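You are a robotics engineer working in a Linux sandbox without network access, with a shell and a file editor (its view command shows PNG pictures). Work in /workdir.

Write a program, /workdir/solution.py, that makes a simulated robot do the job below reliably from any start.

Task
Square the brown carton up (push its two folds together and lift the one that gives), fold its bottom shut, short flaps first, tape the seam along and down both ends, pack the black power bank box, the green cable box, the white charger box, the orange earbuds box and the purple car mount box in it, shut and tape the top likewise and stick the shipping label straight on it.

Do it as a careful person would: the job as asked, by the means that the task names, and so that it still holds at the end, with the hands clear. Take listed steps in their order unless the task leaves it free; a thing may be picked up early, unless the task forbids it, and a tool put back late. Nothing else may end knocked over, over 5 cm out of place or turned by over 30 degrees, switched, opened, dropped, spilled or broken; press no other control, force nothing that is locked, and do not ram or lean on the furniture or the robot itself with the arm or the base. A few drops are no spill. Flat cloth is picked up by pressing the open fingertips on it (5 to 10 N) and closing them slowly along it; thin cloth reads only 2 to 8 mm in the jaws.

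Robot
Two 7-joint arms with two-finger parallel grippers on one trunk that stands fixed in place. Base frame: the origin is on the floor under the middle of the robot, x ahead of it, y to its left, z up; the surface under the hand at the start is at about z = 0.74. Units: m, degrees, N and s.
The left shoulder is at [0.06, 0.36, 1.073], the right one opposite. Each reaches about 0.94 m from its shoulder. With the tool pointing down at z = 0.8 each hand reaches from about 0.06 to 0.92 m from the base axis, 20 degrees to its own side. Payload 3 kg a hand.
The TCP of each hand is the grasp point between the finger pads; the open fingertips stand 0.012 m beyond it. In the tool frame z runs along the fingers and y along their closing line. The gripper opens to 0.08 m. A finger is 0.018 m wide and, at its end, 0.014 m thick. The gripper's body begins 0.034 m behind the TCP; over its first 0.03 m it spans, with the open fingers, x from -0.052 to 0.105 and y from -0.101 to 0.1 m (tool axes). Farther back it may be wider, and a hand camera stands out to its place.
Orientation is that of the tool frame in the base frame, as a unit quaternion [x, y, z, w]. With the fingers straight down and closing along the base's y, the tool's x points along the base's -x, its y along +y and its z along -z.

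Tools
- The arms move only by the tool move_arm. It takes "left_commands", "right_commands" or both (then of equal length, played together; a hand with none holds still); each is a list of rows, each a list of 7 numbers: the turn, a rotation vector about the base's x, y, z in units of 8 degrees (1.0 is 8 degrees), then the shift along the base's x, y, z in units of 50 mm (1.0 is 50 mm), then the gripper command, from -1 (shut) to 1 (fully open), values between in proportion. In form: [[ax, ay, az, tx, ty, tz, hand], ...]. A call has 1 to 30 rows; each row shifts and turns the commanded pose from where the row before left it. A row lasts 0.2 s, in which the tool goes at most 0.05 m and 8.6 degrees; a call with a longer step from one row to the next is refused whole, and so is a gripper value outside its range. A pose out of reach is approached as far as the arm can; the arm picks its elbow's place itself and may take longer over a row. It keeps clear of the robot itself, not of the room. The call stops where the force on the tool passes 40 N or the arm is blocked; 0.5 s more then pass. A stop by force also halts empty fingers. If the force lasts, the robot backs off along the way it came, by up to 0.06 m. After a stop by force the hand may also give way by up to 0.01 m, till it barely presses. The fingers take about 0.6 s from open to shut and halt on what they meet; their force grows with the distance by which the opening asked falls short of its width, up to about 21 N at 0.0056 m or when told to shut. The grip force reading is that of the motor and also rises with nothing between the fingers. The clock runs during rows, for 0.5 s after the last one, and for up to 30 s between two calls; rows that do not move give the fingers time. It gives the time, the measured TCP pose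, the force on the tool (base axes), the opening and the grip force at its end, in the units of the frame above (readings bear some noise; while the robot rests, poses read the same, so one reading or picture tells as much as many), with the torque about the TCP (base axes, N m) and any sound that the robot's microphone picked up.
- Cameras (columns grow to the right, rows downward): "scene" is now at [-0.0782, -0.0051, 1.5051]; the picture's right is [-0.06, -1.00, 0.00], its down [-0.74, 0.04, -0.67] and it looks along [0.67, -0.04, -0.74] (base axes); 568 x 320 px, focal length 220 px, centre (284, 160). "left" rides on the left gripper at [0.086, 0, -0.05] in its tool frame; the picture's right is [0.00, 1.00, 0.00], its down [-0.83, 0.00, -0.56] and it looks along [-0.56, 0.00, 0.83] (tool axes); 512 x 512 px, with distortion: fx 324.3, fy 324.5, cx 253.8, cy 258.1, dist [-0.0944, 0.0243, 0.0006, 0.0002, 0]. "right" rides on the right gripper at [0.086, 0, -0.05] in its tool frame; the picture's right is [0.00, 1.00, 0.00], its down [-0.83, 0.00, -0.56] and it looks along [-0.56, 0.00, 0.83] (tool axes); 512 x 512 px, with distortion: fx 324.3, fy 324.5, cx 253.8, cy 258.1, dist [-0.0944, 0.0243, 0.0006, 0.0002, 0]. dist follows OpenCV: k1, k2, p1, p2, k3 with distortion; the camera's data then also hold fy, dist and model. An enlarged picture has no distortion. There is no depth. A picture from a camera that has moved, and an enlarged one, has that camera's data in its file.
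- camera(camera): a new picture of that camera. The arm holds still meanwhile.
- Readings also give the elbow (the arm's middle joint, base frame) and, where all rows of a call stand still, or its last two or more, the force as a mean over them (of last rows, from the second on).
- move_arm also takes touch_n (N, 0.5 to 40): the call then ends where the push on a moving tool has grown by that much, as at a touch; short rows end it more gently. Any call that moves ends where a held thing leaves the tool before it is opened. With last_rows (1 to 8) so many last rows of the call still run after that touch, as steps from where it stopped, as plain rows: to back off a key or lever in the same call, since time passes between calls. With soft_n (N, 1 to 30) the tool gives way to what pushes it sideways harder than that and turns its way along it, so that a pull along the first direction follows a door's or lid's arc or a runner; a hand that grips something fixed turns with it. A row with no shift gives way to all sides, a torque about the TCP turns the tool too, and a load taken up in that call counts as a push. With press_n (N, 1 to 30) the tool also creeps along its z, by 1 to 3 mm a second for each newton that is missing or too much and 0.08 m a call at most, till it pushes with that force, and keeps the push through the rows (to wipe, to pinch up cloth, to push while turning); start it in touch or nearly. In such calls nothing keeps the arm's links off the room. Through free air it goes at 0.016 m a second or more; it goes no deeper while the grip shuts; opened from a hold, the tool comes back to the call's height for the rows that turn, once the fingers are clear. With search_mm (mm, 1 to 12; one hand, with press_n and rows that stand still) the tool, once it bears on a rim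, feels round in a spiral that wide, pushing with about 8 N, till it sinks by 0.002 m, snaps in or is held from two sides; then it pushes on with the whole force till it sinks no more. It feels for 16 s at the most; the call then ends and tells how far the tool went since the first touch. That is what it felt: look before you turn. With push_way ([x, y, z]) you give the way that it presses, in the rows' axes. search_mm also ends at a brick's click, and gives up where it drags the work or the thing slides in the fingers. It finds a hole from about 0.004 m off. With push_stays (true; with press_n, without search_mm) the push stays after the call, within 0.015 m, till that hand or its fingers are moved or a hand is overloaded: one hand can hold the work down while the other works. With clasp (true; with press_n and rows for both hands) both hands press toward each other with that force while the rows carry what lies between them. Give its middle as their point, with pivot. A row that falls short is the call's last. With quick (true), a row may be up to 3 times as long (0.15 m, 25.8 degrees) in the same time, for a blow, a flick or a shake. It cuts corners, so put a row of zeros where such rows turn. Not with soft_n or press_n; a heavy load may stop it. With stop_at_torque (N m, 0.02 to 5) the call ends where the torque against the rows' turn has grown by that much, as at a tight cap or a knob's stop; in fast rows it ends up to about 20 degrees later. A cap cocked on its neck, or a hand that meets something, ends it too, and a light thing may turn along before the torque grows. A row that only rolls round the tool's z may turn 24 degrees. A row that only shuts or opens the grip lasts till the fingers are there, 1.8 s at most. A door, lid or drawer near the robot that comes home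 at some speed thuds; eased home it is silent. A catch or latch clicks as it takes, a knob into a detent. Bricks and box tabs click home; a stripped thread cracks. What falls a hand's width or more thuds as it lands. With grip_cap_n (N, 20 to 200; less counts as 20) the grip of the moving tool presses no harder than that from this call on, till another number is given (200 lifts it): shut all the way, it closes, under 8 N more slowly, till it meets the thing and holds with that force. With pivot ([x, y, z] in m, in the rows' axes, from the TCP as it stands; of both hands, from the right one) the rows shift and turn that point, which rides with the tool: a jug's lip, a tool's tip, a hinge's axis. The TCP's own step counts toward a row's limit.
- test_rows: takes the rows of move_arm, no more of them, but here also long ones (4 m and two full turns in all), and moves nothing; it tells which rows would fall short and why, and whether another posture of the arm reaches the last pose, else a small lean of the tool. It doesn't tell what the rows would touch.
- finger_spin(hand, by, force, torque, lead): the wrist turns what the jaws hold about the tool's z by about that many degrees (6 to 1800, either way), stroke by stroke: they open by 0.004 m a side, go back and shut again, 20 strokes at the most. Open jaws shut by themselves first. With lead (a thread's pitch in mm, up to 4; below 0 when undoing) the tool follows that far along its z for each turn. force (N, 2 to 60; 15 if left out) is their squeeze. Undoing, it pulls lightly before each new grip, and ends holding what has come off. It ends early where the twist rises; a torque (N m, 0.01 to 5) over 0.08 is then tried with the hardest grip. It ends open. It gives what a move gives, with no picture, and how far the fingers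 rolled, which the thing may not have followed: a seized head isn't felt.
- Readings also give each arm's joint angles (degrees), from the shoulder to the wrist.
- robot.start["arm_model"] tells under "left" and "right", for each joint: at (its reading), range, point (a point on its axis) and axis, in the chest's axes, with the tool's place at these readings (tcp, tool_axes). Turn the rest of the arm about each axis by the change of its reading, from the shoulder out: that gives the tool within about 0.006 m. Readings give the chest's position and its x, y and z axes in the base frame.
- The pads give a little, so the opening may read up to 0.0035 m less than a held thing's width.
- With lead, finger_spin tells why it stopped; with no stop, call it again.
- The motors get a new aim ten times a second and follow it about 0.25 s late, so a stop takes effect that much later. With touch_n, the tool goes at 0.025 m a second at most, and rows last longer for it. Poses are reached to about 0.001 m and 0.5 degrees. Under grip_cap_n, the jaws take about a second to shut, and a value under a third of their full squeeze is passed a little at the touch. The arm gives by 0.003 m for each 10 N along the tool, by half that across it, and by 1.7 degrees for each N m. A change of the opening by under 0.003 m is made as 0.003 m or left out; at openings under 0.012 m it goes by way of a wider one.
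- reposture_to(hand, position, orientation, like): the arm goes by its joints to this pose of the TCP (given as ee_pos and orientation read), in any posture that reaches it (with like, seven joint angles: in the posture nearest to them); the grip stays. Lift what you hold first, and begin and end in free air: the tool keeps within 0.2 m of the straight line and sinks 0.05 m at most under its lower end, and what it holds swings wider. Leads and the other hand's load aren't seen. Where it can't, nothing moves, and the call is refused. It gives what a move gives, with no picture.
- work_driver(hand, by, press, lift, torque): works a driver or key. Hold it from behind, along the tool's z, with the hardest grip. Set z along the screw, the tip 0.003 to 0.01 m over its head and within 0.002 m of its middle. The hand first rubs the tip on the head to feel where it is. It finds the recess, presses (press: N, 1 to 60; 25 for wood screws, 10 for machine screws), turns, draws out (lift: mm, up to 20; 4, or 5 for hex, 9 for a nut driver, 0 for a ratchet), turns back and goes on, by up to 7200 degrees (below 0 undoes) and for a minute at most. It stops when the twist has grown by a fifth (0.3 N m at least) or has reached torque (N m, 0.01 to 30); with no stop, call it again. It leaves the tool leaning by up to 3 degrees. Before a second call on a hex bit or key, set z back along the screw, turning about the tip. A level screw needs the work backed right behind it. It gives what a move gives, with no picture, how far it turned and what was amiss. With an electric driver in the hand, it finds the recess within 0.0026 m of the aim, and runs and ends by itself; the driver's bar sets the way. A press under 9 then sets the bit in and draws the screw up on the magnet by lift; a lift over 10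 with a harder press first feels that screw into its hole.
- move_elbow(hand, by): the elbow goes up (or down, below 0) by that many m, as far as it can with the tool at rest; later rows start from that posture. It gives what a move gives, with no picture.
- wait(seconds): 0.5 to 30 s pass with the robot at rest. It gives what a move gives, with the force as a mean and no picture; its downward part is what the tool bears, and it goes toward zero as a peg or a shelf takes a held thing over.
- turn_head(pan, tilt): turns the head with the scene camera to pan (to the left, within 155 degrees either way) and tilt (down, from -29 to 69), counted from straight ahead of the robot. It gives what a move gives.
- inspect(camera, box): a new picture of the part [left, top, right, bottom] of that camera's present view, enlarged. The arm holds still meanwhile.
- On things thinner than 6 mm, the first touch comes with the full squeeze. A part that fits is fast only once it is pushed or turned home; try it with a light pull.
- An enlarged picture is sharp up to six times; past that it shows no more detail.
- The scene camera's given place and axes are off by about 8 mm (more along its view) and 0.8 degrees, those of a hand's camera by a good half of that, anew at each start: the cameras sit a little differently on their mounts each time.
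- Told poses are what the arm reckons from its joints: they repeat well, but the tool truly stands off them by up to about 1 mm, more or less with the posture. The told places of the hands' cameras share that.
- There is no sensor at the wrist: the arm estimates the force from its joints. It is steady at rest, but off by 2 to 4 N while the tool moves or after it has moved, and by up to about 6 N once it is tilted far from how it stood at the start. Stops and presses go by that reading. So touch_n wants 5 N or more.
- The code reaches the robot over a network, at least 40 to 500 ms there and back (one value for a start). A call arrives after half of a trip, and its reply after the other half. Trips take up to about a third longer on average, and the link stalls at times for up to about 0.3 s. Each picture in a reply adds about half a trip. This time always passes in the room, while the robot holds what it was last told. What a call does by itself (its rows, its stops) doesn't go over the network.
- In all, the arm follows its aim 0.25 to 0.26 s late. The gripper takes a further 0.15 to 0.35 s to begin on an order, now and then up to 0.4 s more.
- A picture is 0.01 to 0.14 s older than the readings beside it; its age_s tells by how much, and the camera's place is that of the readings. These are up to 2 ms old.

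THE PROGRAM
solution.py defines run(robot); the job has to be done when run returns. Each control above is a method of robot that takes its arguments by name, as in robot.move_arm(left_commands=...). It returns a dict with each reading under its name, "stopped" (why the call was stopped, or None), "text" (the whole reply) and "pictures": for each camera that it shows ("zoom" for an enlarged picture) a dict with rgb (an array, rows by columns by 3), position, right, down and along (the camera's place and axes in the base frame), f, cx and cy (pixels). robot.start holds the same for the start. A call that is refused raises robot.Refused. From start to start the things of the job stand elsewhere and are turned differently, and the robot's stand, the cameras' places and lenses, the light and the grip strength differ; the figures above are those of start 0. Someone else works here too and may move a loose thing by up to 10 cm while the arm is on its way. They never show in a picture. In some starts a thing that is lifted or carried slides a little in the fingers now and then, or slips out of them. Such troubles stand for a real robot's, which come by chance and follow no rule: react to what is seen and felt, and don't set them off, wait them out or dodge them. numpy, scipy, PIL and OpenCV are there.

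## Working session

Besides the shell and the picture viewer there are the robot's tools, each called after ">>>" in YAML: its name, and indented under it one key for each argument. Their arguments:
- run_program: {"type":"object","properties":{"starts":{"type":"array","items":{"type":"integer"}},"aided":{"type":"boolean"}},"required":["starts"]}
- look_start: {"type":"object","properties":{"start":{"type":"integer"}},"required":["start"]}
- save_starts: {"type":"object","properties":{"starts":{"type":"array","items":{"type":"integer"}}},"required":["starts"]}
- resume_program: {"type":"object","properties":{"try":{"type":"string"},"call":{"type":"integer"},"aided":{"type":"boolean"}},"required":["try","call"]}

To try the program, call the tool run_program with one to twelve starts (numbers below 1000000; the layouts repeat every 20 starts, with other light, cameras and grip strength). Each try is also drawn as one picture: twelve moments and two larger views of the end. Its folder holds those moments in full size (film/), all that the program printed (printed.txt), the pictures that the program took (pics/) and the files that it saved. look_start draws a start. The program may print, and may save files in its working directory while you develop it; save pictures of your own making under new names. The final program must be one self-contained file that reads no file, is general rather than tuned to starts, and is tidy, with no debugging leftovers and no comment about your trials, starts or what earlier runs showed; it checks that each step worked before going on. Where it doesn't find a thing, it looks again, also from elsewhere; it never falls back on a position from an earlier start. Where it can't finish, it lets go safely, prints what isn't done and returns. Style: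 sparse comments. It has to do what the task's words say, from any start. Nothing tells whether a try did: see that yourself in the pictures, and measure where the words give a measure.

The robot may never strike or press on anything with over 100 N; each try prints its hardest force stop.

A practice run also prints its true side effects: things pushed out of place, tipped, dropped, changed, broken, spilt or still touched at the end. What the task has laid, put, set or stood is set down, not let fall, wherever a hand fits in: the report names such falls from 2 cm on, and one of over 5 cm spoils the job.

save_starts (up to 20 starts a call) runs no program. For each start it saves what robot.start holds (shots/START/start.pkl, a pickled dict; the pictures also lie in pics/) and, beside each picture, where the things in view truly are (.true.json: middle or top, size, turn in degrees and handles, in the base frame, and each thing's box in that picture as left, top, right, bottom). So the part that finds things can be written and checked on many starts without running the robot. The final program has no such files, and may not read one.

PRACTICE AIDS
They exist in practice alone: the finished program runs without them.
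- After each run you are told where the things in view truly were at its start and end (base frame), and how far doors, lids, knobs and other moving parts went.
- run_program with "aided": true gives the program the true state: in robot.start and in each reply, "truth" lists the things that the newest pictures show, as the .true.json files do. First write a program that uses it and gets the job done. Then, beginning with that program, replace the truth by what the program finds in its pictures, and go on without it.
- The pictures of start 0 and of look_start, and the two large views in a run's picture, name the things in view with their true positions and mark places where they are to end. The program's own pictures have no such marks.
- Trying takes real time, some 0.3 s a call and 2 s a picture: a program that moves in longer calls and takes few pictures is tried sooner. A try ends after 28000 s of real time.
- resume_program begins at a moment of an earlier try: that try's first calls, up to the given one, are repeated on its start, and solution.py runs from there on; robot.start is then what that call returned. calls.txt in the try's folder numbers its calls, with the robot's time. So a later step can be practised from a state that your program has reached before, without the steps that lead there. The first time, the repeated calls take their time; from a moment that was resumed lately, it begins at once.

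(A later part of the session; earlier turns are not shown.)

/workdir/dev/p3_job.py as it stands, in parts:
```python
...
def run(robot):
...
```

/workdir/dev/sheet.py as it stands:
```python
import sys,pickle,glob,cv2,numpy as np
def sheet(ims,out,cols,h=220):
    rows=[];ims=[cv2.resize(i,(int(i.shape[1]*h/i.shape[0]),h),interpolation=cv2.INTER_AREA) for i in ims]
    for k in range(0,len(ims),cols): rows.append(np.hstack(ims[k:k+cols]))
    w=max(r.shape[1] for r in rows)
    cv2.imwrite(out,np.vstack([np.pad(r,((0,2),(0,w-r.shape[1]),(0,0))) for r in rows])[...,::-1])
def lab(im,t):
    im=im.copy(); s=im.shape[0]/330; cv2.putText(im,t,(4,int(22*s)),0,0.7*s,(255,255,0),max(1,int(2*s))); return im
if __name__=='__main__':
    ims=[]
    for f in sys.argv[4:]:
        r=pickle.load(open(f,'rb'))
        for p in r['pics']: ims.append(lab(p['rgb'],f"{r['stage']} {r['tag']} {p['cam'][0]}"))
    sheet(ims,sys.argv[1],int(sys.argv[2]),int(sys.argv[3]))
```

>>> run_program:
  starts: [152,153,154,155,156,157,158,159,160,161,162,163]

```text
start 152: the program ran to its end; ended at 984 s after 510 calls; force stops 0; side effects: none; picture: runs/095_start152/film.png
truly, at the start (base frame, m): brown carton middle [0.467, 0.088, 0.742], turned -93.0 degrees; black power bank box middle [0.444, 0.297, 0.762], turned -92.0 degrees; brown carton inside top [0.423, 0.09, 0.818], turned -93.0 degrees; green cable box middle [0.529, 0.408, 0.76], turned -92.0 degrees; white charger box middle [0.562, 0.298, 0.765], turned -90.0 degrees; orange earbuds box middle [0.644, 0.409, 0.763], turned -90.0 degrees; purple car mount box middle [0.659, 0.299, 0.765], turned -88.0 degrees; shipping label middle [0.569, -0.451, 0.815], turned -86.0 degrees; brown carton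 back top flap middle [0.549, -0.066, 0.751], turned to 0.0 degrees (shut 90.0, open 0.0); brown carton back wall middle [0.461, -0.062, 0.751], turned to 178.0 degrees (shut 90.0, open 0.0); brown carton front top flap middle [0.556, 0.084, 0.742], turned to 0.0 degrees (shut 90.0, open 0.0); brown carton left top flap middle [0.554, 0.119, 0.748], turned to 0.0 degrees (shut 90.0, open 0.0); leaflet middle [0.84, 0.015, 0.873], turned -90.0 degrees; picking mat middle [0.544, 0.353, 0.744], turned -90.0 degrees; brown carton left wall middle [0.469, 0.123, 0.748], turned to 2.0 degrees (shut 90.0, open 0.0); red tape gun middle [0.523, -0.262, 0.769], turned 8.0 degrees
truly, at the end (base frame, m): brown carton middle [0.453, 0.086, 0.792], turned -12.0 degrees; black power bank box middle [0.52, 0.017, 0.761], turned 168.0 degrees; orange earbuds box middle [0.516, 0.011, 0.79], turned -12.0 degrees; purple car mount box middle [0.445, 0.027, 0.794], turned -12.0 degrees; shipping label middle [0.569, -0.451, 0.815], turned -86.0 degrees; brown carton front top flap middle [0.46, 0.119, 0.862], turned to -60.5 degrees (shut 90.0, open 0.0); label feeder middle [0.595, -0.45, 0.777], turned -86.0 degrees; red tape gun middle [0.525, -0.265, 0.769], turned 7.0 degrees; picking mat middle [0.544, 0.353, 0.744], turned -90.0 degrees; brown carton back top flap middle [0.433, -0.036, 0.867], turned to 51.9 degrees (shut 90.0, open 0.0)
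truly, parts that move: brown carton back top flap turns from 90 (shut) to 0 (open) degrees: 0 at the start, -68.9 to 90.3 on the way, 51.9 at the end; brown carton back wall turns from 90 (shut) to 0 (open) degrees: 178 at the start, 45 to 178 on the way, 92.5 at the end; brown carton front top flap turns from 90 (shut) to 0 (open) degrees: 0 at the start, -110.3 to 6.4 on the way, -60.5 at the end; brown carton left top flap turns from 90 (shut) to 0 (open) degrees: 0 at the start, -0.3 to 118 on the way, 87.1 at the end; brown carton left wall turns from 90 (shut) to 0 (open) degrees: 2 at the start, 2 to 135 on the way, 87.5 at the end; brown carton right top flap turns from 90 (shut) to 0 (open) degrees: -0 at the start, -0 to 116.9 on the way, 89.1 at the end; brown carton right wall turns from 90 (shut) to 0 (open) degrees: 2 at the start, 2 to 135 on the way, 87.5 at the end; brown carton left bottom flap turns from 90 (shut) to 0 (open) degrees: 0 at the start, 0 to 110.2 on the way, 89.7 at the end
Packing was cut short: stopped in row 4 (left hand): the held thing left the tool; the commanded pose is now the measured one
Trying again: the hand does not get round the white charger box
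Trying again: a long flap stays up
Trying again: a long flap stays up
Stopped: a long flap stays up. Not done: folding its top shut, taping its top, sticking the label on.

start 153: the program ran to its end; ended at 875 s after 502 calls; force stops 0; side effects: none; picture: runs/095_start153/film.png
truly, at the start (base frame, m): brown carton middle [0.488, 0.032, 0.742], turned -84.0 degrees; black power bank box middle [0.385, 0.25, 0.762], turned -92.0 degrees; brown carton inside top [0.443, 0.027, 0.818], turned -84.0 degrees; green cable box middle [0.47, 0.36, 0.76], turned -92.0 degrees; white charger box middle [0.503, 0.25, 0.765], turned -90.0 degrees; orange earbuds box middle [0.585, 0.36, 0.763], turned -90.0 degrees; purple car mount box middle [0.6, 0.25, 0.765], turned -88.0 degrees; shipping label middle [0.484, -0.496, 0.815], turned -92.0 degrees; brown carton back top flap middle [0.592, -0.107, 0.751], turned to 0.0 degrees (shut 90.0, open 0.0); brown carton back wall middle [0.504, -0.117, 0.751], turned to 178.0 degrees (shut 90.0, open 0.0); picking mat middle [0.485, 0.305, 0.744], turned -90.0 degrees; leaflet middle [0.79, -0.035, 0.873], turned -90.0 degrees; brown carton back bottom flap middle [0.416, -0.126, 0.751], turned to 0.0 degrees (shut 90.0, open 0.0); red tape gun middle [0.485, -0.319, 0.769], turned 8.0 degrees; brown carton front top flap middle [0.576, 0.042, 0.742], turned to 0.0 degrees (shut 90.0, open 0.0); brown carton left top flap middle [0.568, 0.076, 0.748], turned to 0.0 degrees (shut 90.0, open 0.0)
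truly, at the end (base frame, m): brown carton middle [0.556, 0.144, 0.792], turned -2.0 degrees; shipping label middle [0.546, 0.032, 0.845], turned -92.0 degrees; red tape gun middle [0.492, -0.325, 0.769], turned 12.0 degrees; label feeder middle [0.51, -0.497, 0.777], turned -92.0 degrees; picking mat middle [0.485, 0.305, 0.744], turned -90.0 degrees; brown carton front top flap middle [0.555, 0.106, 0.843], turned to 90.0 degrees (shut 90.0, open 0.0); brown carton left top flap middle [0.481, 0.071, 0.839], turned to 89.7 degrees (shut 90.0, open 0.0)
truly, parts that move: brown carton back top flap turns from 90 (shut) to 0 (open) degrees: 0 at the start, -69.7 to 90.3 on the way, 90 at the end; brown carton back wall turns from 90 (shut) to 0 (open) degrees: 178 at the start, 45 to 178 on the way, 91 at the end; brown carton back bottom flap turns from 90 (shut) to 0 (open) degrees: 0 at the start, 0 to 90.3 on the way, 90 at the end; brown carton front top flap turns from 90 (shut) to 0 (open) degrees: 0 at the start, -69.5 to 90.3 on the way, 90 at the end; brown carton left top flap turns from 90 (shut) to 0 (open) degrees: 0 at the start, -1 to 134.2 on the way, 89.7 at the end; brown carton right top flap turns from 90 (shut) to 0 (open) degrees: -0 at the start, -0 to 112 on the way, 89.7 at the end; brown carton right wall turns from 90 (shut) to 0 (open) degrees: 2 at the start, 2 to 135 on the way, 89 at the end; brown carton right bottom flap turns from 90 (shut) to 0 (open) degrees: -0 at the start, -0 to 129.2 on the way, 89.7 at the end
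Trying again: stopped in row 5 (right hand): the held thing left the tool; the commanded pose is now the measured one
The carton is packed, taped and labelled.

start 154: the program ran to its end; ended at 956 s after 502 calls; force stops 0; side effects: none; picture: runs/095_start154/film.png
truly, at the start (base frame, m): brown carton middle [0.538, 0.191, 0.742], turned -106.0 degrees; black power bank box middle [0.478, 0.398, 0.762], turned -94.0 degrees; brown carton inside top [0.495, 0.203, 0.818], turned -106.0 degrees; green cable box middle [0.566, 0.505, 0.76], turned -94.0 degrees; white charger box middle [0.596, 0.394, 0.765], turned -92.0 degrees; orange earbuds box middle [0.681, 0.502, 0.763], turned -92.0 degrees; purple car mount box middle [0.693, 0.392, 0.765], turned -90.0 degrees; shipping label middle [0.562, -0.358, 0.815], turned -82.0 degrees; brown carton back wall middle [0.498, 0.047, 0.751], turned to 178.0 degrees (shut 90.0, open 0.0); brown carton back bottom flap middle [0.412, 0.071, 0.751], turned to 0.0 degrees (shut 90.0, open 0.0); brown carton back top flap middle [0.583, 0.023, 0.751], turned to 0.0 degrees (shut 90.0, open 0.0); brown carton front bottom flap middle [0.453, 0.215, 0.742], turned to 0.0 degrees (shut 90.0, open 0.0); brown carton left wall middle [0.548, 0.225, 0.748], turned to 2.0 degrees (shut 90.0, open 0.0); brown carton front top flap middle [0.624, 0.167, 0.742], turned to 0.0 degrees (shut 90.0, open 0.0); brown carton left bottom flap middle [0.466, 0.248, 0.748], turned to 0.0 degrees (shut 90.0, open 0.0); brown carton left top flap middle [0.629, 0.202, 0.748], turned to 0.0 degrees (shut 90.0, open 0.0)
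truly, at the end (base frame, m): brown carton middle [0.619, 0.147, 0.792], turned 0.0 degrees; shipping label middle [0.616, 0.034, 0.845], turned -90.0 degrees; label feeder middle [0.588, -0.355, 0.777], turned -82.0 degrees; picking mat middle [0.58, 0.45, 0.744], turned -92.0 degrees; red tape gun middle [0.573, -0.204, 0.769], turned 11.0 degrees; brown carton front top flap middle [0.619, 0.108, 0.843], turned to 90.0 degrees (shut 90.0, open 0.0); brown carton left top flap middle [0.547, 0.071, 0.839], turned to 89.7 degrees (shut 90.0, open 0.0)
truly, parts that move: brown carton back wall turns from 90 (shut) to 0 (open) degrees: 178 at the start, 45 to 178 on the way, 91.3 at the end; brown carton back bottom flap turns from 90 (shut) to 0 (open) degrees: 0 at the start, 0 to 90.3 on the way, 90 at the end; brown carton back top flap turns from 90 (shut) to 0 (open) degrees: 0 at the start, -68.8 to 90.3 on the way, 89.9 at the end; brown carton front bottom flap turns from 90 (shut) to 0 (open) degrees: 0 at the start, 0 to 90.3 on the way, 90 at the end; brown carton left wall turns from 90 (shut) to 0 (open) degrees: 2 at the start, 2 to 135 on the way, 88.7 at the end; brown carton front top flap turns from 90 (shut) to 0 (open) degrees: 0 at the start, -68.6 to 90.3 on the way, 90 at the end; brown carton left bottom flap turns from 90 (shut) to 0 (open) degrees: 0 at the start, 0 to 113.2 on the way, 89.7 at the end; brown carton left top flap turns from 90 (shut) to 0 (open) degrees: 0 at the start, -1.3 to 120.4 on the way, 89.7 at the end
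The carton is packed, taped and labelled.

start 155: the program ran to its end; ended at 1076 s after 522 calls; force stops 0; side effects: none; picture: runs/095_start155/film.png
truly, at the start (base frame, m): brown carton middle [0.595, 0.192, 0.742], turned -89.0 degrees; black power bank box middle [0.535, 0.4, 0.762], turned -92.0 degrees; brown carton inside top [0.55, 0.191, 0.818], turned -89.0 degrees; green cable box middle [0.62, 0.51, 0.76], turned -92.0 degrees; white charger box middle [0.653, 0.4, 0.765], turned -90.0 degrees; orange earbuds box middle [0.735, 0.51, 0.763], turned -90.0 degrees; purple car mount box middle [0.75, 0.4, 0.765], turned -88.0 degrees; shipping label middle [0.624, -0.345, 0.815], turned -90.0 degrees; red tape gun middle [0.633, -0.176, 0.769], turned 8.0 degrees; brown carton back top flap middle [0.686, 0.043, 0.751], turned to 0.0 degrees (shut 90.0, open 0.0); brown carton back wall middle [0.597, 0.042, 0.751], turned to 178.0 degrees (shut 90.0, open 0.0); brown carton back bottom flap middle [0.509, 0.04, 0.751], turned to 0.0 degrees (shut 90.0, open 0.0); brown carton front top flap middle [0.684, 0.193, 0.742], turned to 0.0 degrees (shut 90.0, open 0.0); brown carton left bottom flap middle [0.509, 0.226, 0.748], turned to 0.0 degrees (shut 90.0, open 0.0); brown carton left top flap middle [0.679, 0.228, 0.748], turned to 0.0 degrees (shut 90.0, open 0.0); brown carton left wall middle [0.594, 0.227, 0.748], turned to 2.0 degrees (shut 90.0, open 0.0)
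truly, at the end (base frame, m): brown carton middle [0.62, 0.147, 0.792], turned 0.0 degrees; shipping label middle [0.615, 0.034, 0.845], turned -90.0 degrees; label feeder middle [0.65, -0.345, 0.777], turned -90.0 degrees; brown carton front top flap middle [0.62, 0.108, 0.843], turned to 90.0 degrees (shut 90.0, open 0.0); brown carton left top flap middle [0.548, 0.07, 0.839], turned to 89.7 degrees (shut 90.0, open 0.0); picking mat middle [0.635, 0.455, 0.744], turned -90.0 degrees
truly, parts that move: brown carton back top flap turns from 90 (shut) to 0 (open) degrees: 0 at the start, -67.7 to 90.3 on the way, 89.8 at the end; brown carton back wall turns from 90 (shut) to 0 (open) degrees: 178 at the start, 45 to 178 on the way, 91.2 at the end; brown carton back bottom flap turns from 90 (shut) to 0 (open) degrees: 0 at the start, 0 to 90.3 on the way, 90 at the end; brown carton front top flap turns from 90 (shut) to 0 (open) degrees: 0 at the start, -68.3 to 90.3 on the way, 90 at the end; brown carton left bottom flap turns from 90 (shut) to 0 (open) degrees: 0 at the start, 0 to 109.5 on the way, 89.7 at the end; brown carton left top flap turns from 90 (shut) to 0 (open) degrees: 0 at the start, -1.3 to 123 on the way, 89.7 at the end; brown carton left wall turns from 90 (shut) to 0 (open) degrees: 2 at the start, 2 to 135 on the way, 88.8 at the end; brown carton front bottom flap turns from 90 (shut) to 0 (open) degrees: 0 at the start, 0 to 90.3 on the way, 90 at the end
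Packing was cut short: stopped in row 16 (left hand): the held thing left the tool; the commanded pose is now the measured one
The carton is packed, taped and labelled.

start 156: the program ran to its end; ended at 1021 s after 524 calls; force stops 0; side effects: none; picture: runs/095_start156/film.png
truly, at the start (base frame, m): brown carton middle [0.455, 0.04, 0.742], turned -90.0 degrees; black power bank box middle [0.385, 0.25, 0.762], turned -92.0 degrees; brown carton inside top [0.41, 0.04, 0.818], turned -90.0 degrees; green cable box middle [0.47, 0.36, 0.76], turned -92.0 degrees; white charger box middle [0.503, 0.25, 0.765], turned -90.0 degrees; orange earbuds box middle [0.585, 0.36, 0.763], turned -90.0 degrees; purple car mount box middle [0.6, 0.25, 0.765], turned -88.0 degrees; shipping label middle [0.474, -0.495, 0.815], turned -90.0 degrees; leaflet middle [0.79, -0.035, 0.873], turned -90.0 degrees; picking mat middle [0.485, 0.305, 0.744], turned -90.0 degrees; brown carton back top flap middle [0.544, -0.11, 0.751], turned to 0.0 degrees (shut 90.0, open 0.0); brown carton back wall middle [0.455, -0.11, 0.751], turned to 178.0 degrees (shut 90.0, open 0.0); brown carton front top flap middle [0.544, 0.04, 0.742], turned to 0.0 degrees (shut 90.0, open 0.0); blue polishing cloth middle [0.759, 0.474, 0.758], its own corners [[0.699, 0.547, 0.749], [0.737, 0.465, 0.741], [0.746, 0.419, 0.744], [0.812, 0.554, 0.741]], 26% lying open; brown carton left top flap middle [0.54, 0.075, 0.748], turned to 0.0 degrees (shut 90.0, open 0.0); red tape gun middle [0.48, -0.335, 0.769], turned 10.0 degrees
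truly, at the end (base frame, m): brown carton middle [0.558, 0.143, 0.792], turned -1.0 degrees; shipping label middle [0.55, 0.031, 0.845], turned -91.0 degrees; red tape gun middle [0.481, -0.339, 0.769], turned 8.0 degrees; label feeder middle [0.5, -0.495, 0.777], turned -90.0 degrees; picking mat middle [0.485, 0.305, 0.744], turned -90.0 degrees; brown carton front top flap middle [0.557, 0.105, 0.843], turned to 90.0 degrees (shut 90.0, open 0.0); brown carton left top flap middle [0.484, 0.068, 0.839], turned to 89.7 degrees (shut 90.0, open 0.0)
truly, parts that move: brown carton back top flap turns from 90 (shut) to 0 (open) degrees: 0 at the start, -67.7 to 90.3 on the way, 89.9 at the end; brown carton back wall turns from 90 (shut) to 0 (open) degrees: 178 at the start, 45 to 178 on the way, 90.9 at the end; brown carton front top flap turns from 90 (shut) to 0 (open) degrees: 0 at the start, -69.2 to 90.3 on the way, 90 at the end; brown carton left top flap turns from 90 (shut) to 0 (open) degrees: 0 at the start, -0.8 to 119.8 on the way, 89.7 at the end; brown carton right top flap turns from 90 (shut) to 0 (open) degrees: -0 at the start, -0 to 115.8 on the way, 89.7 at the end; brown carton right wall turns from 90 (shut) to 0 (open) degrees: 2 at the start, 2 to 135 on the way, 89.1 at the end; brown carton right bottom flap turns from 90 (shut) to 0 (open) degrees: -0 at the start, -0 to 120.3 on the way, 89.7 at the end; brown carton back bottom flap turns from 90 (shut) to 0 (open) degrees: 0 at the start, 0 to 90.3 on the way, 90 at the end
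Packing was cut short: stopped in row 10 (left hand): the held thing left the tool; the commanded pose is now the measured one
The carton is packed, taped and labelled.

start 157: the program ran to its end; ended at 1059 s after 586 calls; force stops 0; side effects: none; picture: runs/095_start157/film.png
truly, at the start (base frame, m): black power bank box middle [0.397, 0.256, 0.762], turned -94.0 degrees; brown carton inside top [0.361, 0.006, 0.818], turned -65.0 degrees; green cable box middle [0.485, 0.363, 0.76], turned -94.0 degrees; white charger box middle [0.515, 0.252, 0.765], turned -92.0 degrees; orange earbuds box middle [0.6, 0.359, 0.763], turned -92.0 degrees; purple car mount box middle [0.611, 0.249, 0.765], turned -90.0 degrees; shipping label middle [0.479, -0.507, 0.815], turned -83.0 degrees; picking mat middle [0.498, 0.308, 0.744], turned -92.0 degrees; brown carton back top flap middle [0.545, -0.072, 0.751], turned to 0.0 degrees (shut 90.0, open 0.0); red tape gun middle [0.499, -0.308, 0.769], turned 12.0 degrees; leaflet middle [0.79, -0.035, 0.873], turned -90.0 degrees; brown carton back wall middle [0.465, -0.11, 0.751], turned to 178.0 degrees (shut 90.0, open 0.0); blue polishing cloth middle [0.758, 0.474, 0.758], its own corners [[0.699, 0.547, 0.749], [0.737, 0.465, 0.741], [0.746, 0.419, 0.744], [0.812, 0.554, 0.741]], 26% lying open; brown carton back bottom flap middle [0.385, -0.148, 0.751], turned to 0.0 degrees (shut 90.0, open 0.0); brown carton left top flap middle [0.463, 0.093, 0.748], turned to 0.0 degrees (shut 90.0, open 0.0); brown carton front top flap middle [0.481, 0.063, 0.742], turned to 0.0 degrees (shut 90.0, open 0.0)
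truly, at the end (base frame, m): brown carton middle [0.557, 0.143, 0.792], turned -2.0 degrees; shipping label middle [0.548, 0.03, 0.845], turned -92.0 degrees; label feeder middle [0.505, -0.504, 0.777], turned -83.0 degrees; red tape gun middle [0.509, -0.313, 0.769], turned 17.0 degrees; picking mat middle [0.498, 0.308, 0.744], turned -92.0 degrees; brown carton front top flap middle [0.556, 0.105, 0.843], turned to 90.0 degrees (shut 90.0, open 0.0); brown carton left top flap middle [0.481, 0.068, 0.839], turned to 89.7 degrees (shut 90.0, open 0.0)
truly, parts that move: brown carton back top flap turns from 90 (shut) to 0 (open) degrees: 0 at the start, -68.5 to 90.3 on the way, 89.9 at the end; brown carton back wall turns from 90 (shut) to 0 (open) degrees: 178 at the start, 45 to 178 on the way, 90.4 at the end; brown carton back bottom flap turns from 90 (shut) to 0 (open) degrees: 0 at the start, 0 to 90.3 on the way, 90 at the end; brown carton left top flap turns from 90 (shut) to 0 (open) degrees: 0 at the start, 0 to 123.2 on the way, 89.7 at the end; brown carton front top flap turns from 90 (shut) to 0 (open) degrees: 0 at the start, -69.5 to 90.3 on the way, 90 at the end; brown carton right wall turns from 90 (shut) to 0 (open) degrees: 2 at the start, 2 to 135 on the way, 89.6 at the end; brown carton right top flap turns from 90 (shut) to 0 (open) degrees: -0 at the start, -0 to 115.6 on the way, 89.7 at the end; brown carton right bottom flap turns from 90 (shut) to 0 (open) degrees: -0 at the start, -0 to 129.1 on the way, 89.7 at the end
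Trying again: stopped in row 8 (right hand): the held thing left the tool; the commanded pose is now the measured one
Trying again: no tape comes off on the flaps
Packing was cut short: stopped in row 2 (left hand): the held thing left the tool; the commanded pose is now the measured one
The carton is packed, taped and labelled.

start 158: the program ran to its end; ended at 877 s after 487 calls; force stops 0; side effects: none; picture: runs/095_start158/film.png
truly, at the start (base frame, m): brown carton middle [0.698, 0.043, 0.742], turned -81.0 degrees; black power bank box middle [0.592, 0.25, 0.762], turned -90.0 degrees; brown carton inside top [0.654, 0.036, 0.818], turned -81.0 degrees; green cable box middle [0.674, 0.362, 0.76], turned -90.0 degrees; white charger box middle [0.71, 0.253, 0.765], turned -88.0 degrees; orange earbuds box middle [0.789, 0.366, 0.763], turned -88.0 degrees; purple car mount box middle [0.807, 0.256, 0.765], turned -86.0 degrees; shipping label middle [0.674, -0.495, 0.815], turned -90.0 degrees; brown carton back bottom flap middle [0.635, -0.119, 0.751], turned to 0.0 degrees (shut 90.0, open 0.0); red tape gun middle [0.691, -0.31, 0.769], turned 8.0 degrees; brown carton back wall middle [0.723, -0.104, 0.751], turned to 178.0 degrees (shut 90.0, open 0.0); picking mat middle [0.69, 0.308, 0.744], turned -88.0 degrees; brown carton back top flap middle [0.81, -0.09, 0.751], turned to 0.0 degrees (shut 90.0, open 0.0); brown carton front bottom flap middle [0.611, 0.029, 0.742], turned to 0.0 degrees (shut 90.0, open 0.0); brown carton left bottom flap middle [0.609, 0.064, 0.748], turned to 0.0 degrees (shut 90.0, open 0.0); label feeder middle [0.7, -0.495, 0.777], turned -90.0 degrees
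truly, at the end (base frame, m): brown carton middle [0.621, 0.14, 0.792], turned -3.0 degrees; shipping label middle [0.611, 0.027, 0.845], turned -93.0 degrees; brown carton left top flap middle [0.546, 0.068, 0.839], turned to 89.7 degrees (shut 90.0, open 0.0); brown carton front top flap middle [0.62, 0.102, 0.843], turned to 90.0 degrees (shut 90.0, open 0.0)
truly, parts that move: brown carton back bottom flap turns from 90 (shut) to 0 (open) degrees: 0 at the start, 0 to 90.3 on the way, 90 at the end; brown carton back wall turns from 90 (shut) to 0 (open) degrees: 178 at the start, 45 to 178 on the way, 91.4 at the end; brown carton back top flap turns from 90 (shut) to 0 (open) degrees: 0 at the start, -68 to 90.3 on the way, 89.9 at the end; brown carton front bottom flap turns from 90 (shut) to 0 (open) degrees: 0 at the start, 0 to 90.3 on the way, 89.9 at the end; brown carton left bottom flap turns from 90 (shut) to 0 (open) degrees: 0 at the start, 0 to 111.3 on the way, 89.7 at the end; brown carton right bottom flap turns from 90 (shut) to 0 (open) degrees: -0 at the start, -0 to 126.9 on the way, 89.7 at the end; brown carton right wall turns from 90 (shut) to 0 (open) degrees: 2 at the start, 2 to 135 on the way, 88.6 at the end; brown carton left wall turns from 90 (shut) to 0 (open) degrees: 2 at the start, 2 to 135 on the way, 88.6 at the end
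The carton is packed, taped and labelled.

start 159: the program ran to its end; ended at 999 s after 492 calls; force stops 0; side effects: none; picture: runs/095_start159/film.png
truly, at the start (base frame, m): brown carton middle [0.484, 0.021, 0.742], turned -81.0 degrees; black power bank box middle [0.431, 0.249, 0.762], turned -91.0 degrees; brown carton inside top [0.44, 0.014, 0.818], turned -81.0 degrees; green cable box middle [0.514, 0.361, 0.76], turned -91.0 degrees; white charger box middle [0.549, 0.252, 0.765], turned -89.0 degrees; orange earbuds box middle [0.629, 0.363, 0.763], turned -89.0 degrees; purple car mount box middle [0.646, 0.253, 0.765], turned -87.0 degrees; shipping label middle [0.5, -0.502, 0.815], turned -88.0 degrees; brown carton back wall middle [0.509, -0.127, 0.751], turned to 178.0 degrees (shut 90.0, open 0.0); brown carton back bottom flap middle [0.421, -0.141, 0.751], turned to 0.0 degrees (shut 90.0, open 0.0); brown carton back top flap middle [0.597, -0.112, 0.751], turned to 0.0 degrees (shut 90.0, open 0.0); brown carton front bottom flap middle [0.397, 0.007, 0.742], turned to 0.0 degrees (shut 90.0, open 0.0); brown carton left wall middle [0.479, 0.056, 0.748], turned to 2.0 degrees (shut 90.0, open 0.0); brown carton left bottom flap middle [0.395, 0.042, 0.748], turned to 0.0 degrees (shut 90.0, open 0.0); picking mat middle [0.53, 0.306, 0.744], turned -89.0 degrees; brown carton front top flap middle [0.572, 0.036, 0.742], turned to 0.0 degrees (shut 90.0, open 0.0)
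truly, at the end (base frame, m): brown carton middle [0.608, 0.143, 0.792], turned 0.0 degrees; shipping label middle [0.604, 0.03, 0.845], turned -91.0 degrees; label feeder middle [0.526, -0.501, 0.777], turned -88.0 degrees; red tape gun middle [0.548, -0.308, 0.769], turned 15.0 degrees; picking mat middle [0.53, 0.306, 0.744], turned -89.0 degrees; brown carton front top flap middle [0.607, 0.105, 0.843], turned to 90.0 degrees (shut 90.0, open 0.0); brown carton left top flap middle [0.534, 0.068, 0.839], turned to 89.7 degrees (shut 90.0, open 0.0)
truly, parts that move: brown carton back wall turns from 90 (shut) to 0 (open) degrees: 178 at the start, 45 to 178 on the way, 90.8 at the end; brown carton back bottom flap turns from 90 (shut) to 0 (open) degrees: 0 at the start, 0 to 90.3 on the way, 90 at the end; brown carton back top flap turns from 90 (shut) to 0 (open) degrees: 0 at the start, -68.9 to 90.3 on the way, 89.8 at the end; brown carton front bottom flap turns from 90 (shut) to 0 (open) degrees: 0 at the start, 0 to 90.3 on the way, 90 at the end; brown carton left wall turns from 90 (shut) to 0 (open) degrees: 2 at the start, 2 to 135 on the way, 89.2 at the end; brown carton left bottom flap turns from 90 (shut) to 0 (open) degrees: 0 at the start, 0 to 114.2 on the way, 89.7 at the end; brown carton front top flap turns from 90 (shut) to 0 (open) degrees: 0 at the start, -67.6 to 90.3 on the way, 90 at the end; brown carton right wall turns from 90 (shut) to 0 (open) degrees: 2 at the start, 2 to 135 on the way, 89.2 at the end
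The carton is packed, taped and labelled.

start 160: the program ran to its end; ended at 998 s after 531 calls; force stops 0; side effects: none; picture: runs/095_start160/film.png
truly, at the start (base frame, m): brown carton middle [0.542, 0.046, 0.742], turned -91.0 degrees; black power bank box middle [0.491, 0.251, 0.762], turned -92.0 degrees; brown carton inside top [0.497, 0.047, 0.818], turned -91.0 degrees; green cable box middle [0.576, 0.361, 0.76], turned -92.0 degrees; white charger box middle [0.609, 0.251, 0.765], turned -90.0 degrees; orange earbuds box middle [0.691, 0.361, 0.763], turned -90.0 degrees; purple car mount box middle [0.706, 0.251, 0.765], turned -88.0 degrees; shipping label middle [0.578, -0.502, 0.815], turned -92.0 degrees; brown carton back bottom flap middle [0.45, -0.102, 0.751], turned to 0.0 degrees (shut 90.0, open 0.0); brown carton back wall middle [0.538, -0.104, 0.751], turned to 178.0 degrees (shut 90.0, open 0.0); brown carton front bottom flap middle [0.453, 0.048, 0.742], turned to 0.0 degrees (shut 90.0, open 0.0); brown carton back top flap middle [0.627, -0.106, 0.751], turned to 0.0 degrees (shut 90.0, open 0.0); brown carton left bottom flap middle [0.457, 0.083, 0.748], turned to 0.0 degrees (shut 90.0, open 0.0); brown carton left wall middle [0.542, 0.081, 0.748], turned to 2.0 degrees (shut 90.0, open 0.0); picking mat middle [0.591, 0.306, 0.744], turned -90.0 degrees; brown carton front top flap middle [0.63, 0.044, 0.742], turned to 0.0 degrees (shut 90.0, open 0.0)
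truly, at the end (base frame, m): brown carton middle [0.618, 0.141, 0.792], turned -1.0 degrees; shipping label middle [0.614, 0.028, 0.845], turned -92.0 degrees; label feeder middle [0.604, -0.503, 0.777], turned -92.0 degrees; red tape gun middle [0.606, -0.322, 0.769], turned 17.0 degrees; picking mat middle [0.591, 0.306, 0.744], turned -90.0 degrees; brown carton front top flap middle [0.617, 0.103, 0.843], turned to 90.0 degrees (shut 90.0, open 0.0); brown carton left top flap middle [0.545, 0.067, 0.839], turned to 89.7 degrees (shut 90.0, open 0.0)
truly, parts that move: brown carton back bottom flap turns from 90 (shut) to 0 (open) degrees: 0 at the start, 0 to 90.3 on the way, 89.9 at the end; brown carton back wall turns from 90 (shut) to 0 (open) degrees: 178 at the start, 45 to 178 on the way, 91.5 at the end; brown carton front bottom flap turns from 90 (shut) to 0 (open) degrees: 0 at the start, 0 to 90.3 on the way, 89.9 at the end; brown carton back top flap turns from 90 (shut) to 0 (open) degrees: 0 at the start, -68.6 to 90.3 on the way, 89.9 at the end; brown carton left bottom flap turns from 90 (shut) to 0 (open) degrees: 0 at the start, 0 to 108.8 on the way, 89.7 at the end; brown carton left wall turns from 90 (shut) to 0 (open) degrees: 2 at the start, 2 to 135 on the way, 88.5 at the end; brown carton front top flap turns from 90 (shut) to 0 (open) degrees: 0 at the start, -68.5 to 90.3 on the way, 90 at the end; brown carton right top flap turns from 90 (shut) to 0 (open) degrees: -0 at the start, -0 to 116.4 on the way, 89.7 at the end
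Trying again: no tape comes off on the flaps
The carton is packed, taped and labelled.

start 161: the program ran to its end; ended at 931 s after 503 calls; force stops 0; side effects: none; picture: runs/095_start161/film.png
truly, at the start (base frame, m): brown carton middle [0.556, 0.015, 0.742], turned -108.0 degrees; black power bank box middle [0.421, 0.267, 0.762], turned -99.0 degrees; brown carton inside top [0.513, 0.029, 0.818], turned -108.0 degrees; green cable box middle [0.518, 0.366, 0.76], turned -99.0 degrees; white charger box middle [0.538, 0.253, 0.765], turned -97.0 degrees; orange earbuds box middle [0.633, 0.352, 0.763], turned -97.0 degrees; purple car mount box middle [0.635, 0.241, 0.765], turned -95.0 degrees; shipping label middle [0.554, -0.502, 0.815], turned -86.0 degrees; brown carton back bottom flap middle [0.426, -0.101, 0.751], turned to 0.0 degrees (shut 90.0, open 0.0); picking mat middle [0.527, 0.31, 0.744], turned -97.0 degrees; brown carton back wall middle [0.51, -0.128, 0.751], turned to 178.0 degrees (shut 90.0, open 0.0); brown carton front bottom flap middle [0.471, 0.042, 0.742], turned to 0.0 degrees (shut 90.0, open 0.0); brown carton back top flap middle [0.595, -0.155, 0.751], turned to 0.0 degrees (shut 90.0, open 0.0); brown carton left bottom flap middle [0.486, 0.074, 0.748], turned to 0.0 degrees (shut 90.0, open 0.0); brown carton left wall middle [0.566, 0.049, 0.748], turned to 2.0 degrees (shut 90.0, open 0.0); brown carton front top flap middle [0.64, -0.012, 0.742], turned to 0.0 degrees (shut 90.0, open 0.0)
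truly, at the end (base frame, m): brown carton middle [0.604, 0.146, 0.792], turned 0.0 degrees; shipping label middle [0.6, 0.033, 0.845], turned -90.0 degrees; red tape gun middle [0.539, -0.341, 0.769], turned 17.0 degrees; picking mat middle [0.527, 0.31, 0.744], turned -97.0 degrees; label feeder middle [0.58, -0.5, 0.777], turned -86.0 degrees; brown carton front top flap middle [0.604, 0.108, 0.843], turned to 90.0 degrees (shut 90.0, open 0.0); brown carton left top flap middle [0.532, 0.07, 0.839], turned to 89.7 degrees (shut 90.0, open 0.0)
truly, parts that move: brown carton back bottom flap turns from 90 (shut) to 0 (open) degrees: 0 at the start, 0 to 90.3 on the way, 90 at the end; brown carton back wall turns from 90 (shut) to 0 (open) degrees: 178 at the start, 45 to 178 on the way, 91 at the end; brown carton front bottom flap turns from 90 (shut) to 0 (open) degrees: 0 at the start, 0 to 90.3 on the way, 90 at the end; brown carton back top flap turns from 90 (shut) to 0 (open) degrees: 0 at the start, -68.1 to 90.3 on the way, 90 at the end; brown carton left bottom flap turns from 90 (shut) to 0 (open) degrees: 0 at the start, 0 to 114 on the way, 89.7 at the end; brown carton left wall turns from 90 (shut) to 0 (open) degrees: 2 at the start, 2 to 135 on the way, 89 at the end; brown carton front top flap turns from 90 (shut) to 0 (open) degrees: 0 at the start, -68.5 to 90.3 on the way, 90 at the end; brown carton right top flap turns from 90 (shut) to 0 (open) degrees: -0 at the start, -0 to 109.7 on the way, 89.7 at the end
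Packing was cut short: stopped in row 11 (left hand): the held thing left the tool; the commanded pose is now the measured one
The carton is packed, taped and labelled.

start 162: the program ran to its end; ended at 924 s after 487 calls; force stops 0; side effects: none; picture: runs/095_start162/film.png
truly, at the start (base frame, m): brown carton middle [0.605, 0.14, 0.742], turned -90.0 degrees; black power bank box middle [0.535, 0.35, 0.762], turned -92.0 degrees; brown carton inside top [0.56, 0.14, 0.818], turned -90.0 degrees; green cable box middle [0.62, 0.46, 0.76], turned -92.0 degrees; white charger box middle [0.653, 0.35, 0.765], turned -90.0 degrees; orange earbuds box middle [0.735, 0.46, 0.763], turned -90.0 degrees; purple car mount box middle [0.75, 0.35, 0.765], turned -88.0 degrees; shipping label middle [0.624, -0.395, 0.815], turned -90.0 degrees; brown carton back wall middle [0.605, -0.01, 0.751], turned to 178.0 degrees (shut 90.0, open 0.0); brown carton back bottom flap middle [0.516, -0.01, 0.751], turned to 0.0 degrees (shut 90.0, open 0.0); brown carton back top flap middle [0.694, -0.01, 0.751], turned to 0.0 degrees (shut 90.0, open 0.0); picking mat middle [0.635, 0.405, 0.744], turned -90.0 degrees; red tape gun middle [0.63, -0.235, 0.769], turned 10.0 degrees; brown carton front bottom flap middle [0.516, 0.14, 0.742], turned to 0.0 degrees (shut 90.0, open 0.0); brown carton front top flap middle [0.694, 0.14, 0.742], turned to 0.0 degrees (shut 90.0, open 0.0); brown carton left wall middle [0.605, 0.175, 0.748], turned to 2.0 degrees (shut 90.0, open 0.0)
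truly, at the end (base frame, m): brown carton middle [0.621, 0.142, 0.792], turned -2.0 degrees; shipping label middle [0.613, 0.03, 0.845], turned -92.0 degrees; label feeder middle [0.65, -0.395, 0.777], turned -90.0 degrees; picking mat middle [0.635, 0.405, 0.744], turned -90.0 degrees; brown carton left top flap middle [0.546, 0.069, 0.839], turned to 89.7 degrees (shut 90.0, open 0.0); brown carton front top flap middle [0.62, 0.104, 0.843], turned to 90.0 degrees (shut 90.0, open 0.0)
truly, parts that move: brown carton back wall turns from 90 (shut) to 0 (open) degrees: 178 at the start, 45 to 178 on the way, 91.1 at the end; brown carton back bottom flap turns from 90 (shut) to 0 (open) degrees: 0 at the start, 0 to 90.3 on the way, 90 at the end; brown carton back top flap turns from 90 (shut) to 0 (open) degrees: 0 at the start, -67.6 to 90.3 on the way, 89.9 at the end; brown carton front bottom flap turns from 90 (shut) to 0 (open) degrees: 0 at the start, 0 to 90.3 on the way, 90 at the end; brown carton front top flap turns from 90 (shut) to 0 (open) degrees: 0 at the start, -68.1 to 90.3 on the way, 90 at the end; brown carton left wall turns from 90 (shut) to 0 (open) degrees: 2 at the start, 2 to 135 on the way, 88.9 at the end; brown carton left bottom flap turns from 90 (shut) to 0 (open) degrees: 0 at the start, 0 to 112.4 on the way, 89.7 at the end; brown carton left top flap turns from 90 (shut) to 0 (open) degrees: 0 at the start, -0.7 to 134 on the way, 89.7 at the end
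The carton is packed, taped and labelled.

start 163: the program ran to its end; ended at 1510 s after 802 calls; force stops 0; side effects: none; picture: runs/095_start163/film.png
truly, at the start (base frame, m): brown carton middle [0.609, -0.03, 0.742], turned -91.0 degrees; black power bank box middle [0.485, 0.193, 0.762], turned -90.0 degrees; brown carton inside top [0.565, -0.03, 0.818], turned -91.0 degrees; green cable box middle [0.566, 0.306, 0.76], turned -90.0 degrees; white charger box middle [0.603, 0.197, 0.765], turned -88.0 degrees; orange earbuds box middle [0.681, 0.31, 0.763], turned -88.0 degrees; purple car mount box middle [0.7, 0.2, 0.765], turned -86.0 degrees; shipping label middle [0.598, -0.551, 0.815], turned -96.0 degrees; brown carton back bottom flap middle [0.519, -0.179, 0.751], turned to 0.0 degrees (shut 90.0, open 0.0); brown carton back wall middle [0.607, -0.18, 0.751], turned to 178.0 degrees (shut 90.0, open 0.0); picking mat middle [0.583, 0.251, 0.744], turned -88.0 degrees; red tape gun middle [0.596, -0.371, 0.769], turned 13.0 degrees; brown carton back top flap middle [0.696, -0.181, 0.751], turned to 0.0 degrees (shut 90.0, open 0.0); brown carton front bottom flap middle [0.52, -0.029, 0.742], turned to 0.0 degrees (shut 90.0, open 0.0); brown carton left bottom flap middle [0.525, 0.006, 0.748], turned to 0.0 degrees (shut 90.0, open 0.0); brown carton left wall middle [0.61, 0.005, 0.748], turned to 2.0 degrees (shut 90.0, open 0.0)
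truly, at the end (base frame, m): brown carton middle [0.548, 0.089, 0.792], turned -1.0 degrees; shipping label middle [0.543, -0.024, 0.845], turned -90.0 degrees; red tape gun middle [0.6, -0.373, 0.769], turned 17.0 degrees; picking mat middle [0.583, 0.251, 0.744], turned -88.0 degrees; label feeder middle [0.624, -0.553, 0.777], turned -96.0 degrees
truly, parts that move: brown carton back bottom flap turns from 90 (shut) to 0 (open) degrees: 0 at the start, 0 to 90.3 on the way, 90 at the end; brown carton back wall turns from 90 (shut) to 0 (open) degrees: 178 at the start, 45 to 178 on the way, 90.5 at the end; brown carton back top flap turns from 90 (shut) to 0 (open) degrees: 0 at the start, -69.4 to 90.3 on the way, 89.6 at the end; brown carton front bottom flap turns from 90 (shut) to 0 (open) degrees: 0 at the start, 0 to 90.3 on the way, 90 at the end; brown carton left bottom flap turns from 90 (shut) to 0 (open) degrees: 0 at the start, 0 to 116.4 on the way, 89.7 at the end; brown carton left wall turns from 90 (shut) to 0 (open) degrees: 2 at the start, 2 to 135 on the way, 89.5 at the end; brown carton right wall turns from 90 (shut) to 0 (open) degrees: 2 at the start, 2 to 135 on the way, 89.5 at the end; brown carton right bottom flap turns from 90 (shut) to 0 (open) degrees: -0 at the start, -0 to 119 on the way, 89.7 at the end
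Trying again: no tape comes off on the flaps
Trying again: no tape comes off on the flaps
The tape gun is not back in its place.
Trying again: the hand does not get round the tape gun
The carton is packed, taped and labelled.
```

```bash
cd /workdir; ls runs/095_start152; ls runs/095_start152/pics | wc -l; ls runs/095_start152/pics | sed -n '1,400p' | grep png | tr '\n' ' '; sed -n '250,262p' runs/095_start152/calls.txt | cut -c1-200
```

```text
calls.txt
film
film.png
pics
printed.txt
solution.py
378
000_left.png 000_right.png 000_scene.png 002_left.png 003_right.png 004_zoom.png 005_zoom.png 006_zoom.png 009_left.png 010_right.png 012_left.png 013_right.png 016_left.png 017_right.png 019_left.png 020_right.png 023_left.png 024_right.png 027_left.png 028_right.png 029_zoom.png 035_left.png 036_right.png 037_zoom.png 058_left.png 059_right.png 060_zoom.png 070_left.png 071_right.png 072_zoom.png 085_left.png 086_right.png 087_zoom.png 098_left.png 099_right.png 100_zoom.png 107_left.png 108_right.png 109_zoom.png 110_zoom.png 114_right.png 115_zoom.png 118_right.png 119_zoom.png 124_right.png 125_zoom.png 128_right.png 129_zoom.png 137_right.png 138_zoom.png 152_left.png 153_right.png 155_zoom.png 160_right.png 161_zoom.png 183_right.png 184_zoom.png 190_left.png 191_right.png 192_zoom.png 194_left.png 213_left.png 214_right.png 215_zoom.png 223_left.png 224_right.png 225_zoom.png 228_left.png 229_zoom.png 233_left.png 234_zoom.png 239_left.png 240_zoom.png 253_left.png 254_zoom.png 257_left.png 258_zoom.png 261_left.png 262_zoom.png 268_left.png 269_zoom.png 282_left.png 283_zoom.png 286_left.png 287_zoom.png 290_left.png 291_zoom.png 299_left.png 300_zoom.png 303_left.png 304_zoom.png 305_zoom.png 307_left.png 308_zoom.png 309_zoom.png 312_left.png 313_zoom.png 316_left.png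 317_zoom.png 319_zoom.png 322_left.png 323_zoom.png 325_left.png 327_left.png 329_left.png 331_left.png 332_zoom.png 333_zoom.png 337_left.png 338_zoom.png 340_left.png 342_left.png 344_left.png 346_left.png 347_zoom.png 348_zoom.png 352_left.png 353_zoom.png 355_left.png 357_left.png 359_left.png 361_left.png 362_zoom.png 363_zoom.png 366_left.png 367_zoom.png 370_left.png 372_left.png 374_left.png 377_left.png 378_zoom.png 380_left.png 382_left.png 384_left.png 395_left.png 396_zoom.png 399_left.png 400_zoom.png 406_left.png 407_zoom.png 413_left.png 414_zoom.png 417_left.png 418_zoom.png 421_left.png 422_zoom.png 427_left.png 428_zoom.png 441_left.png 442_zoom.png 445_left.png 446_zoom.png 449_left.png 450_zoom.png 455_left.png 456_zoom.png 463_left.png 464_zoom.png 473_left.png 474_right.png 475_zoom.png 480_left.png 481_right.png 482_zoom.png 483_zoom.png 493_left.png 494_right.png 495_zoom.png 502_left.png 503_right.png 504_zoom.png 510_left.png 511_right.png 512_zoom.png 518_left.png 519_right.png 520_zoom.png 527_left.png 528_right.png 529_zoom.png 534_left.png 535_right.png 536_zoom.png 542_left.png 543_right.png 544_zoom.png 551_left.png 552_right.png 553_zoom.png 250 501.2 s camera
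251 501.5 s inspect
252 503.0 s move_arm
253 505.7 s move_arm
254 505.8 s camera
255 506.1 s inspect
256 508.2 s move_arm
257 509.3 s move_arm
258 514.8 s move_arm
259 516.3 s move_arm
260 517.2 s move_arm
261 519.3 s move_arm
262 519.4 s camera
```

View /workdir/runs/095_start152/film.png

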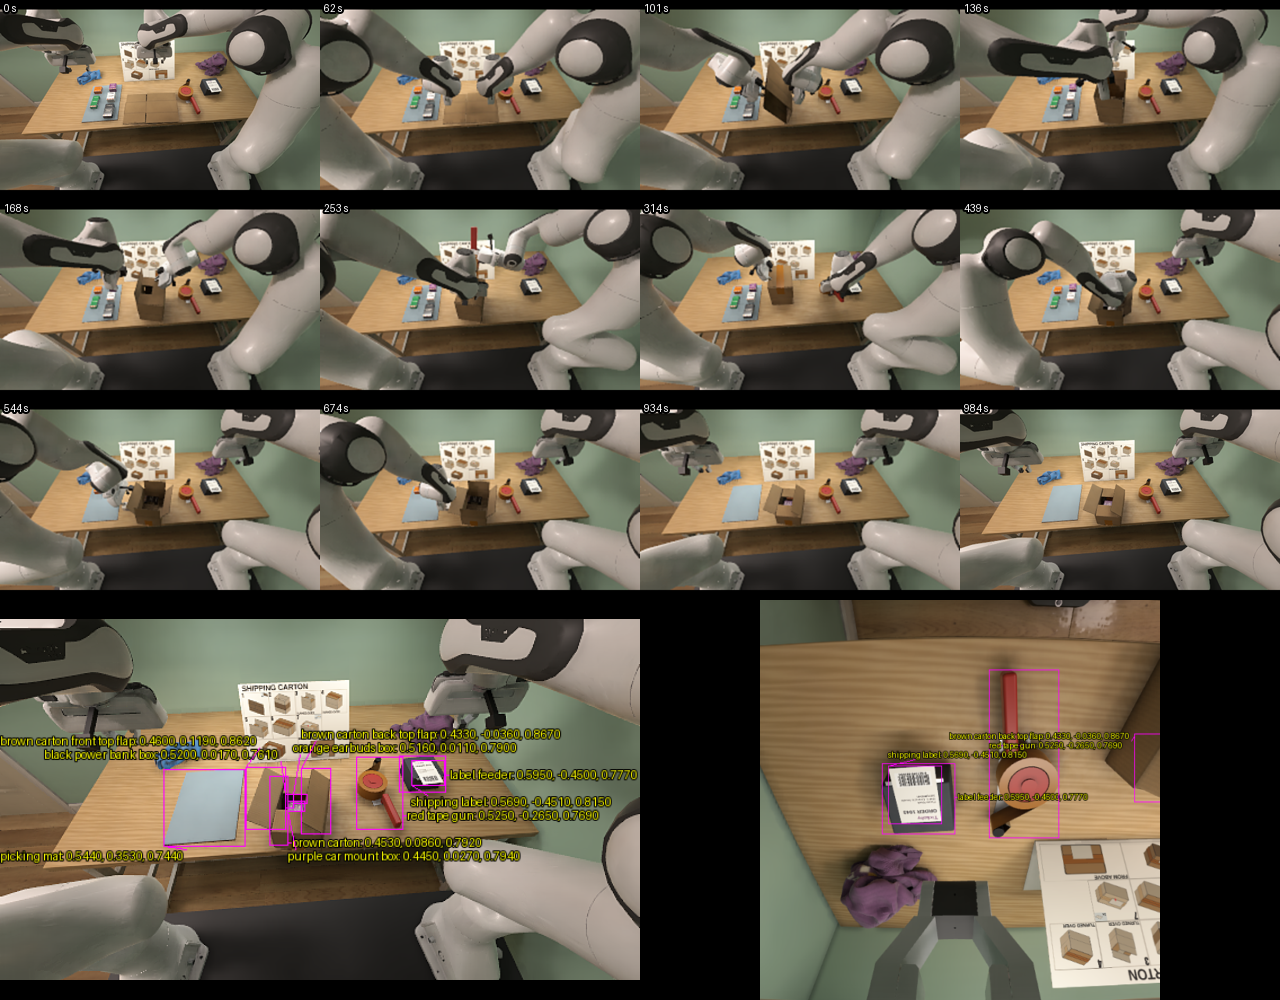

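```bash
cd /workdir/tmp; cat > ps.py <<'EOF'
import sys,glob,os; sys.path.insert(0,'/workdir/dev')
from sheet import sheet,lab
import numpy as np
from PIL import Image
ims=[]
for a in sys.argv[4:]:
    run,lo,hi,*c=a.split(':'); c=c[0] if c else 'lrzs'
    for f in sorted(glob.glob(f'/workdir/runs/{run}/pics/*.png'),key=lambda f:int(os.path.basename(f).split('_')[0])):
        n,k=os.path.basename(f)[:-4].split('_')
        if int(lo)<=int(n)<=int(hi) and k[0] in c: ims.append(lab(np.array(Image.open(f).convert('RGB')),f'{run[-3:]} {n}'))
print(len(ims)); sheet(ims,sys.argv[1],int(sys.argv[2]),int(sys.argv[3]))
EOF
python3 ps.py a.png 6 240 095_start152:290:414:z; python3 ps.py m.png 5 250 095_start152:463:553:z
```

```text
24
12
```

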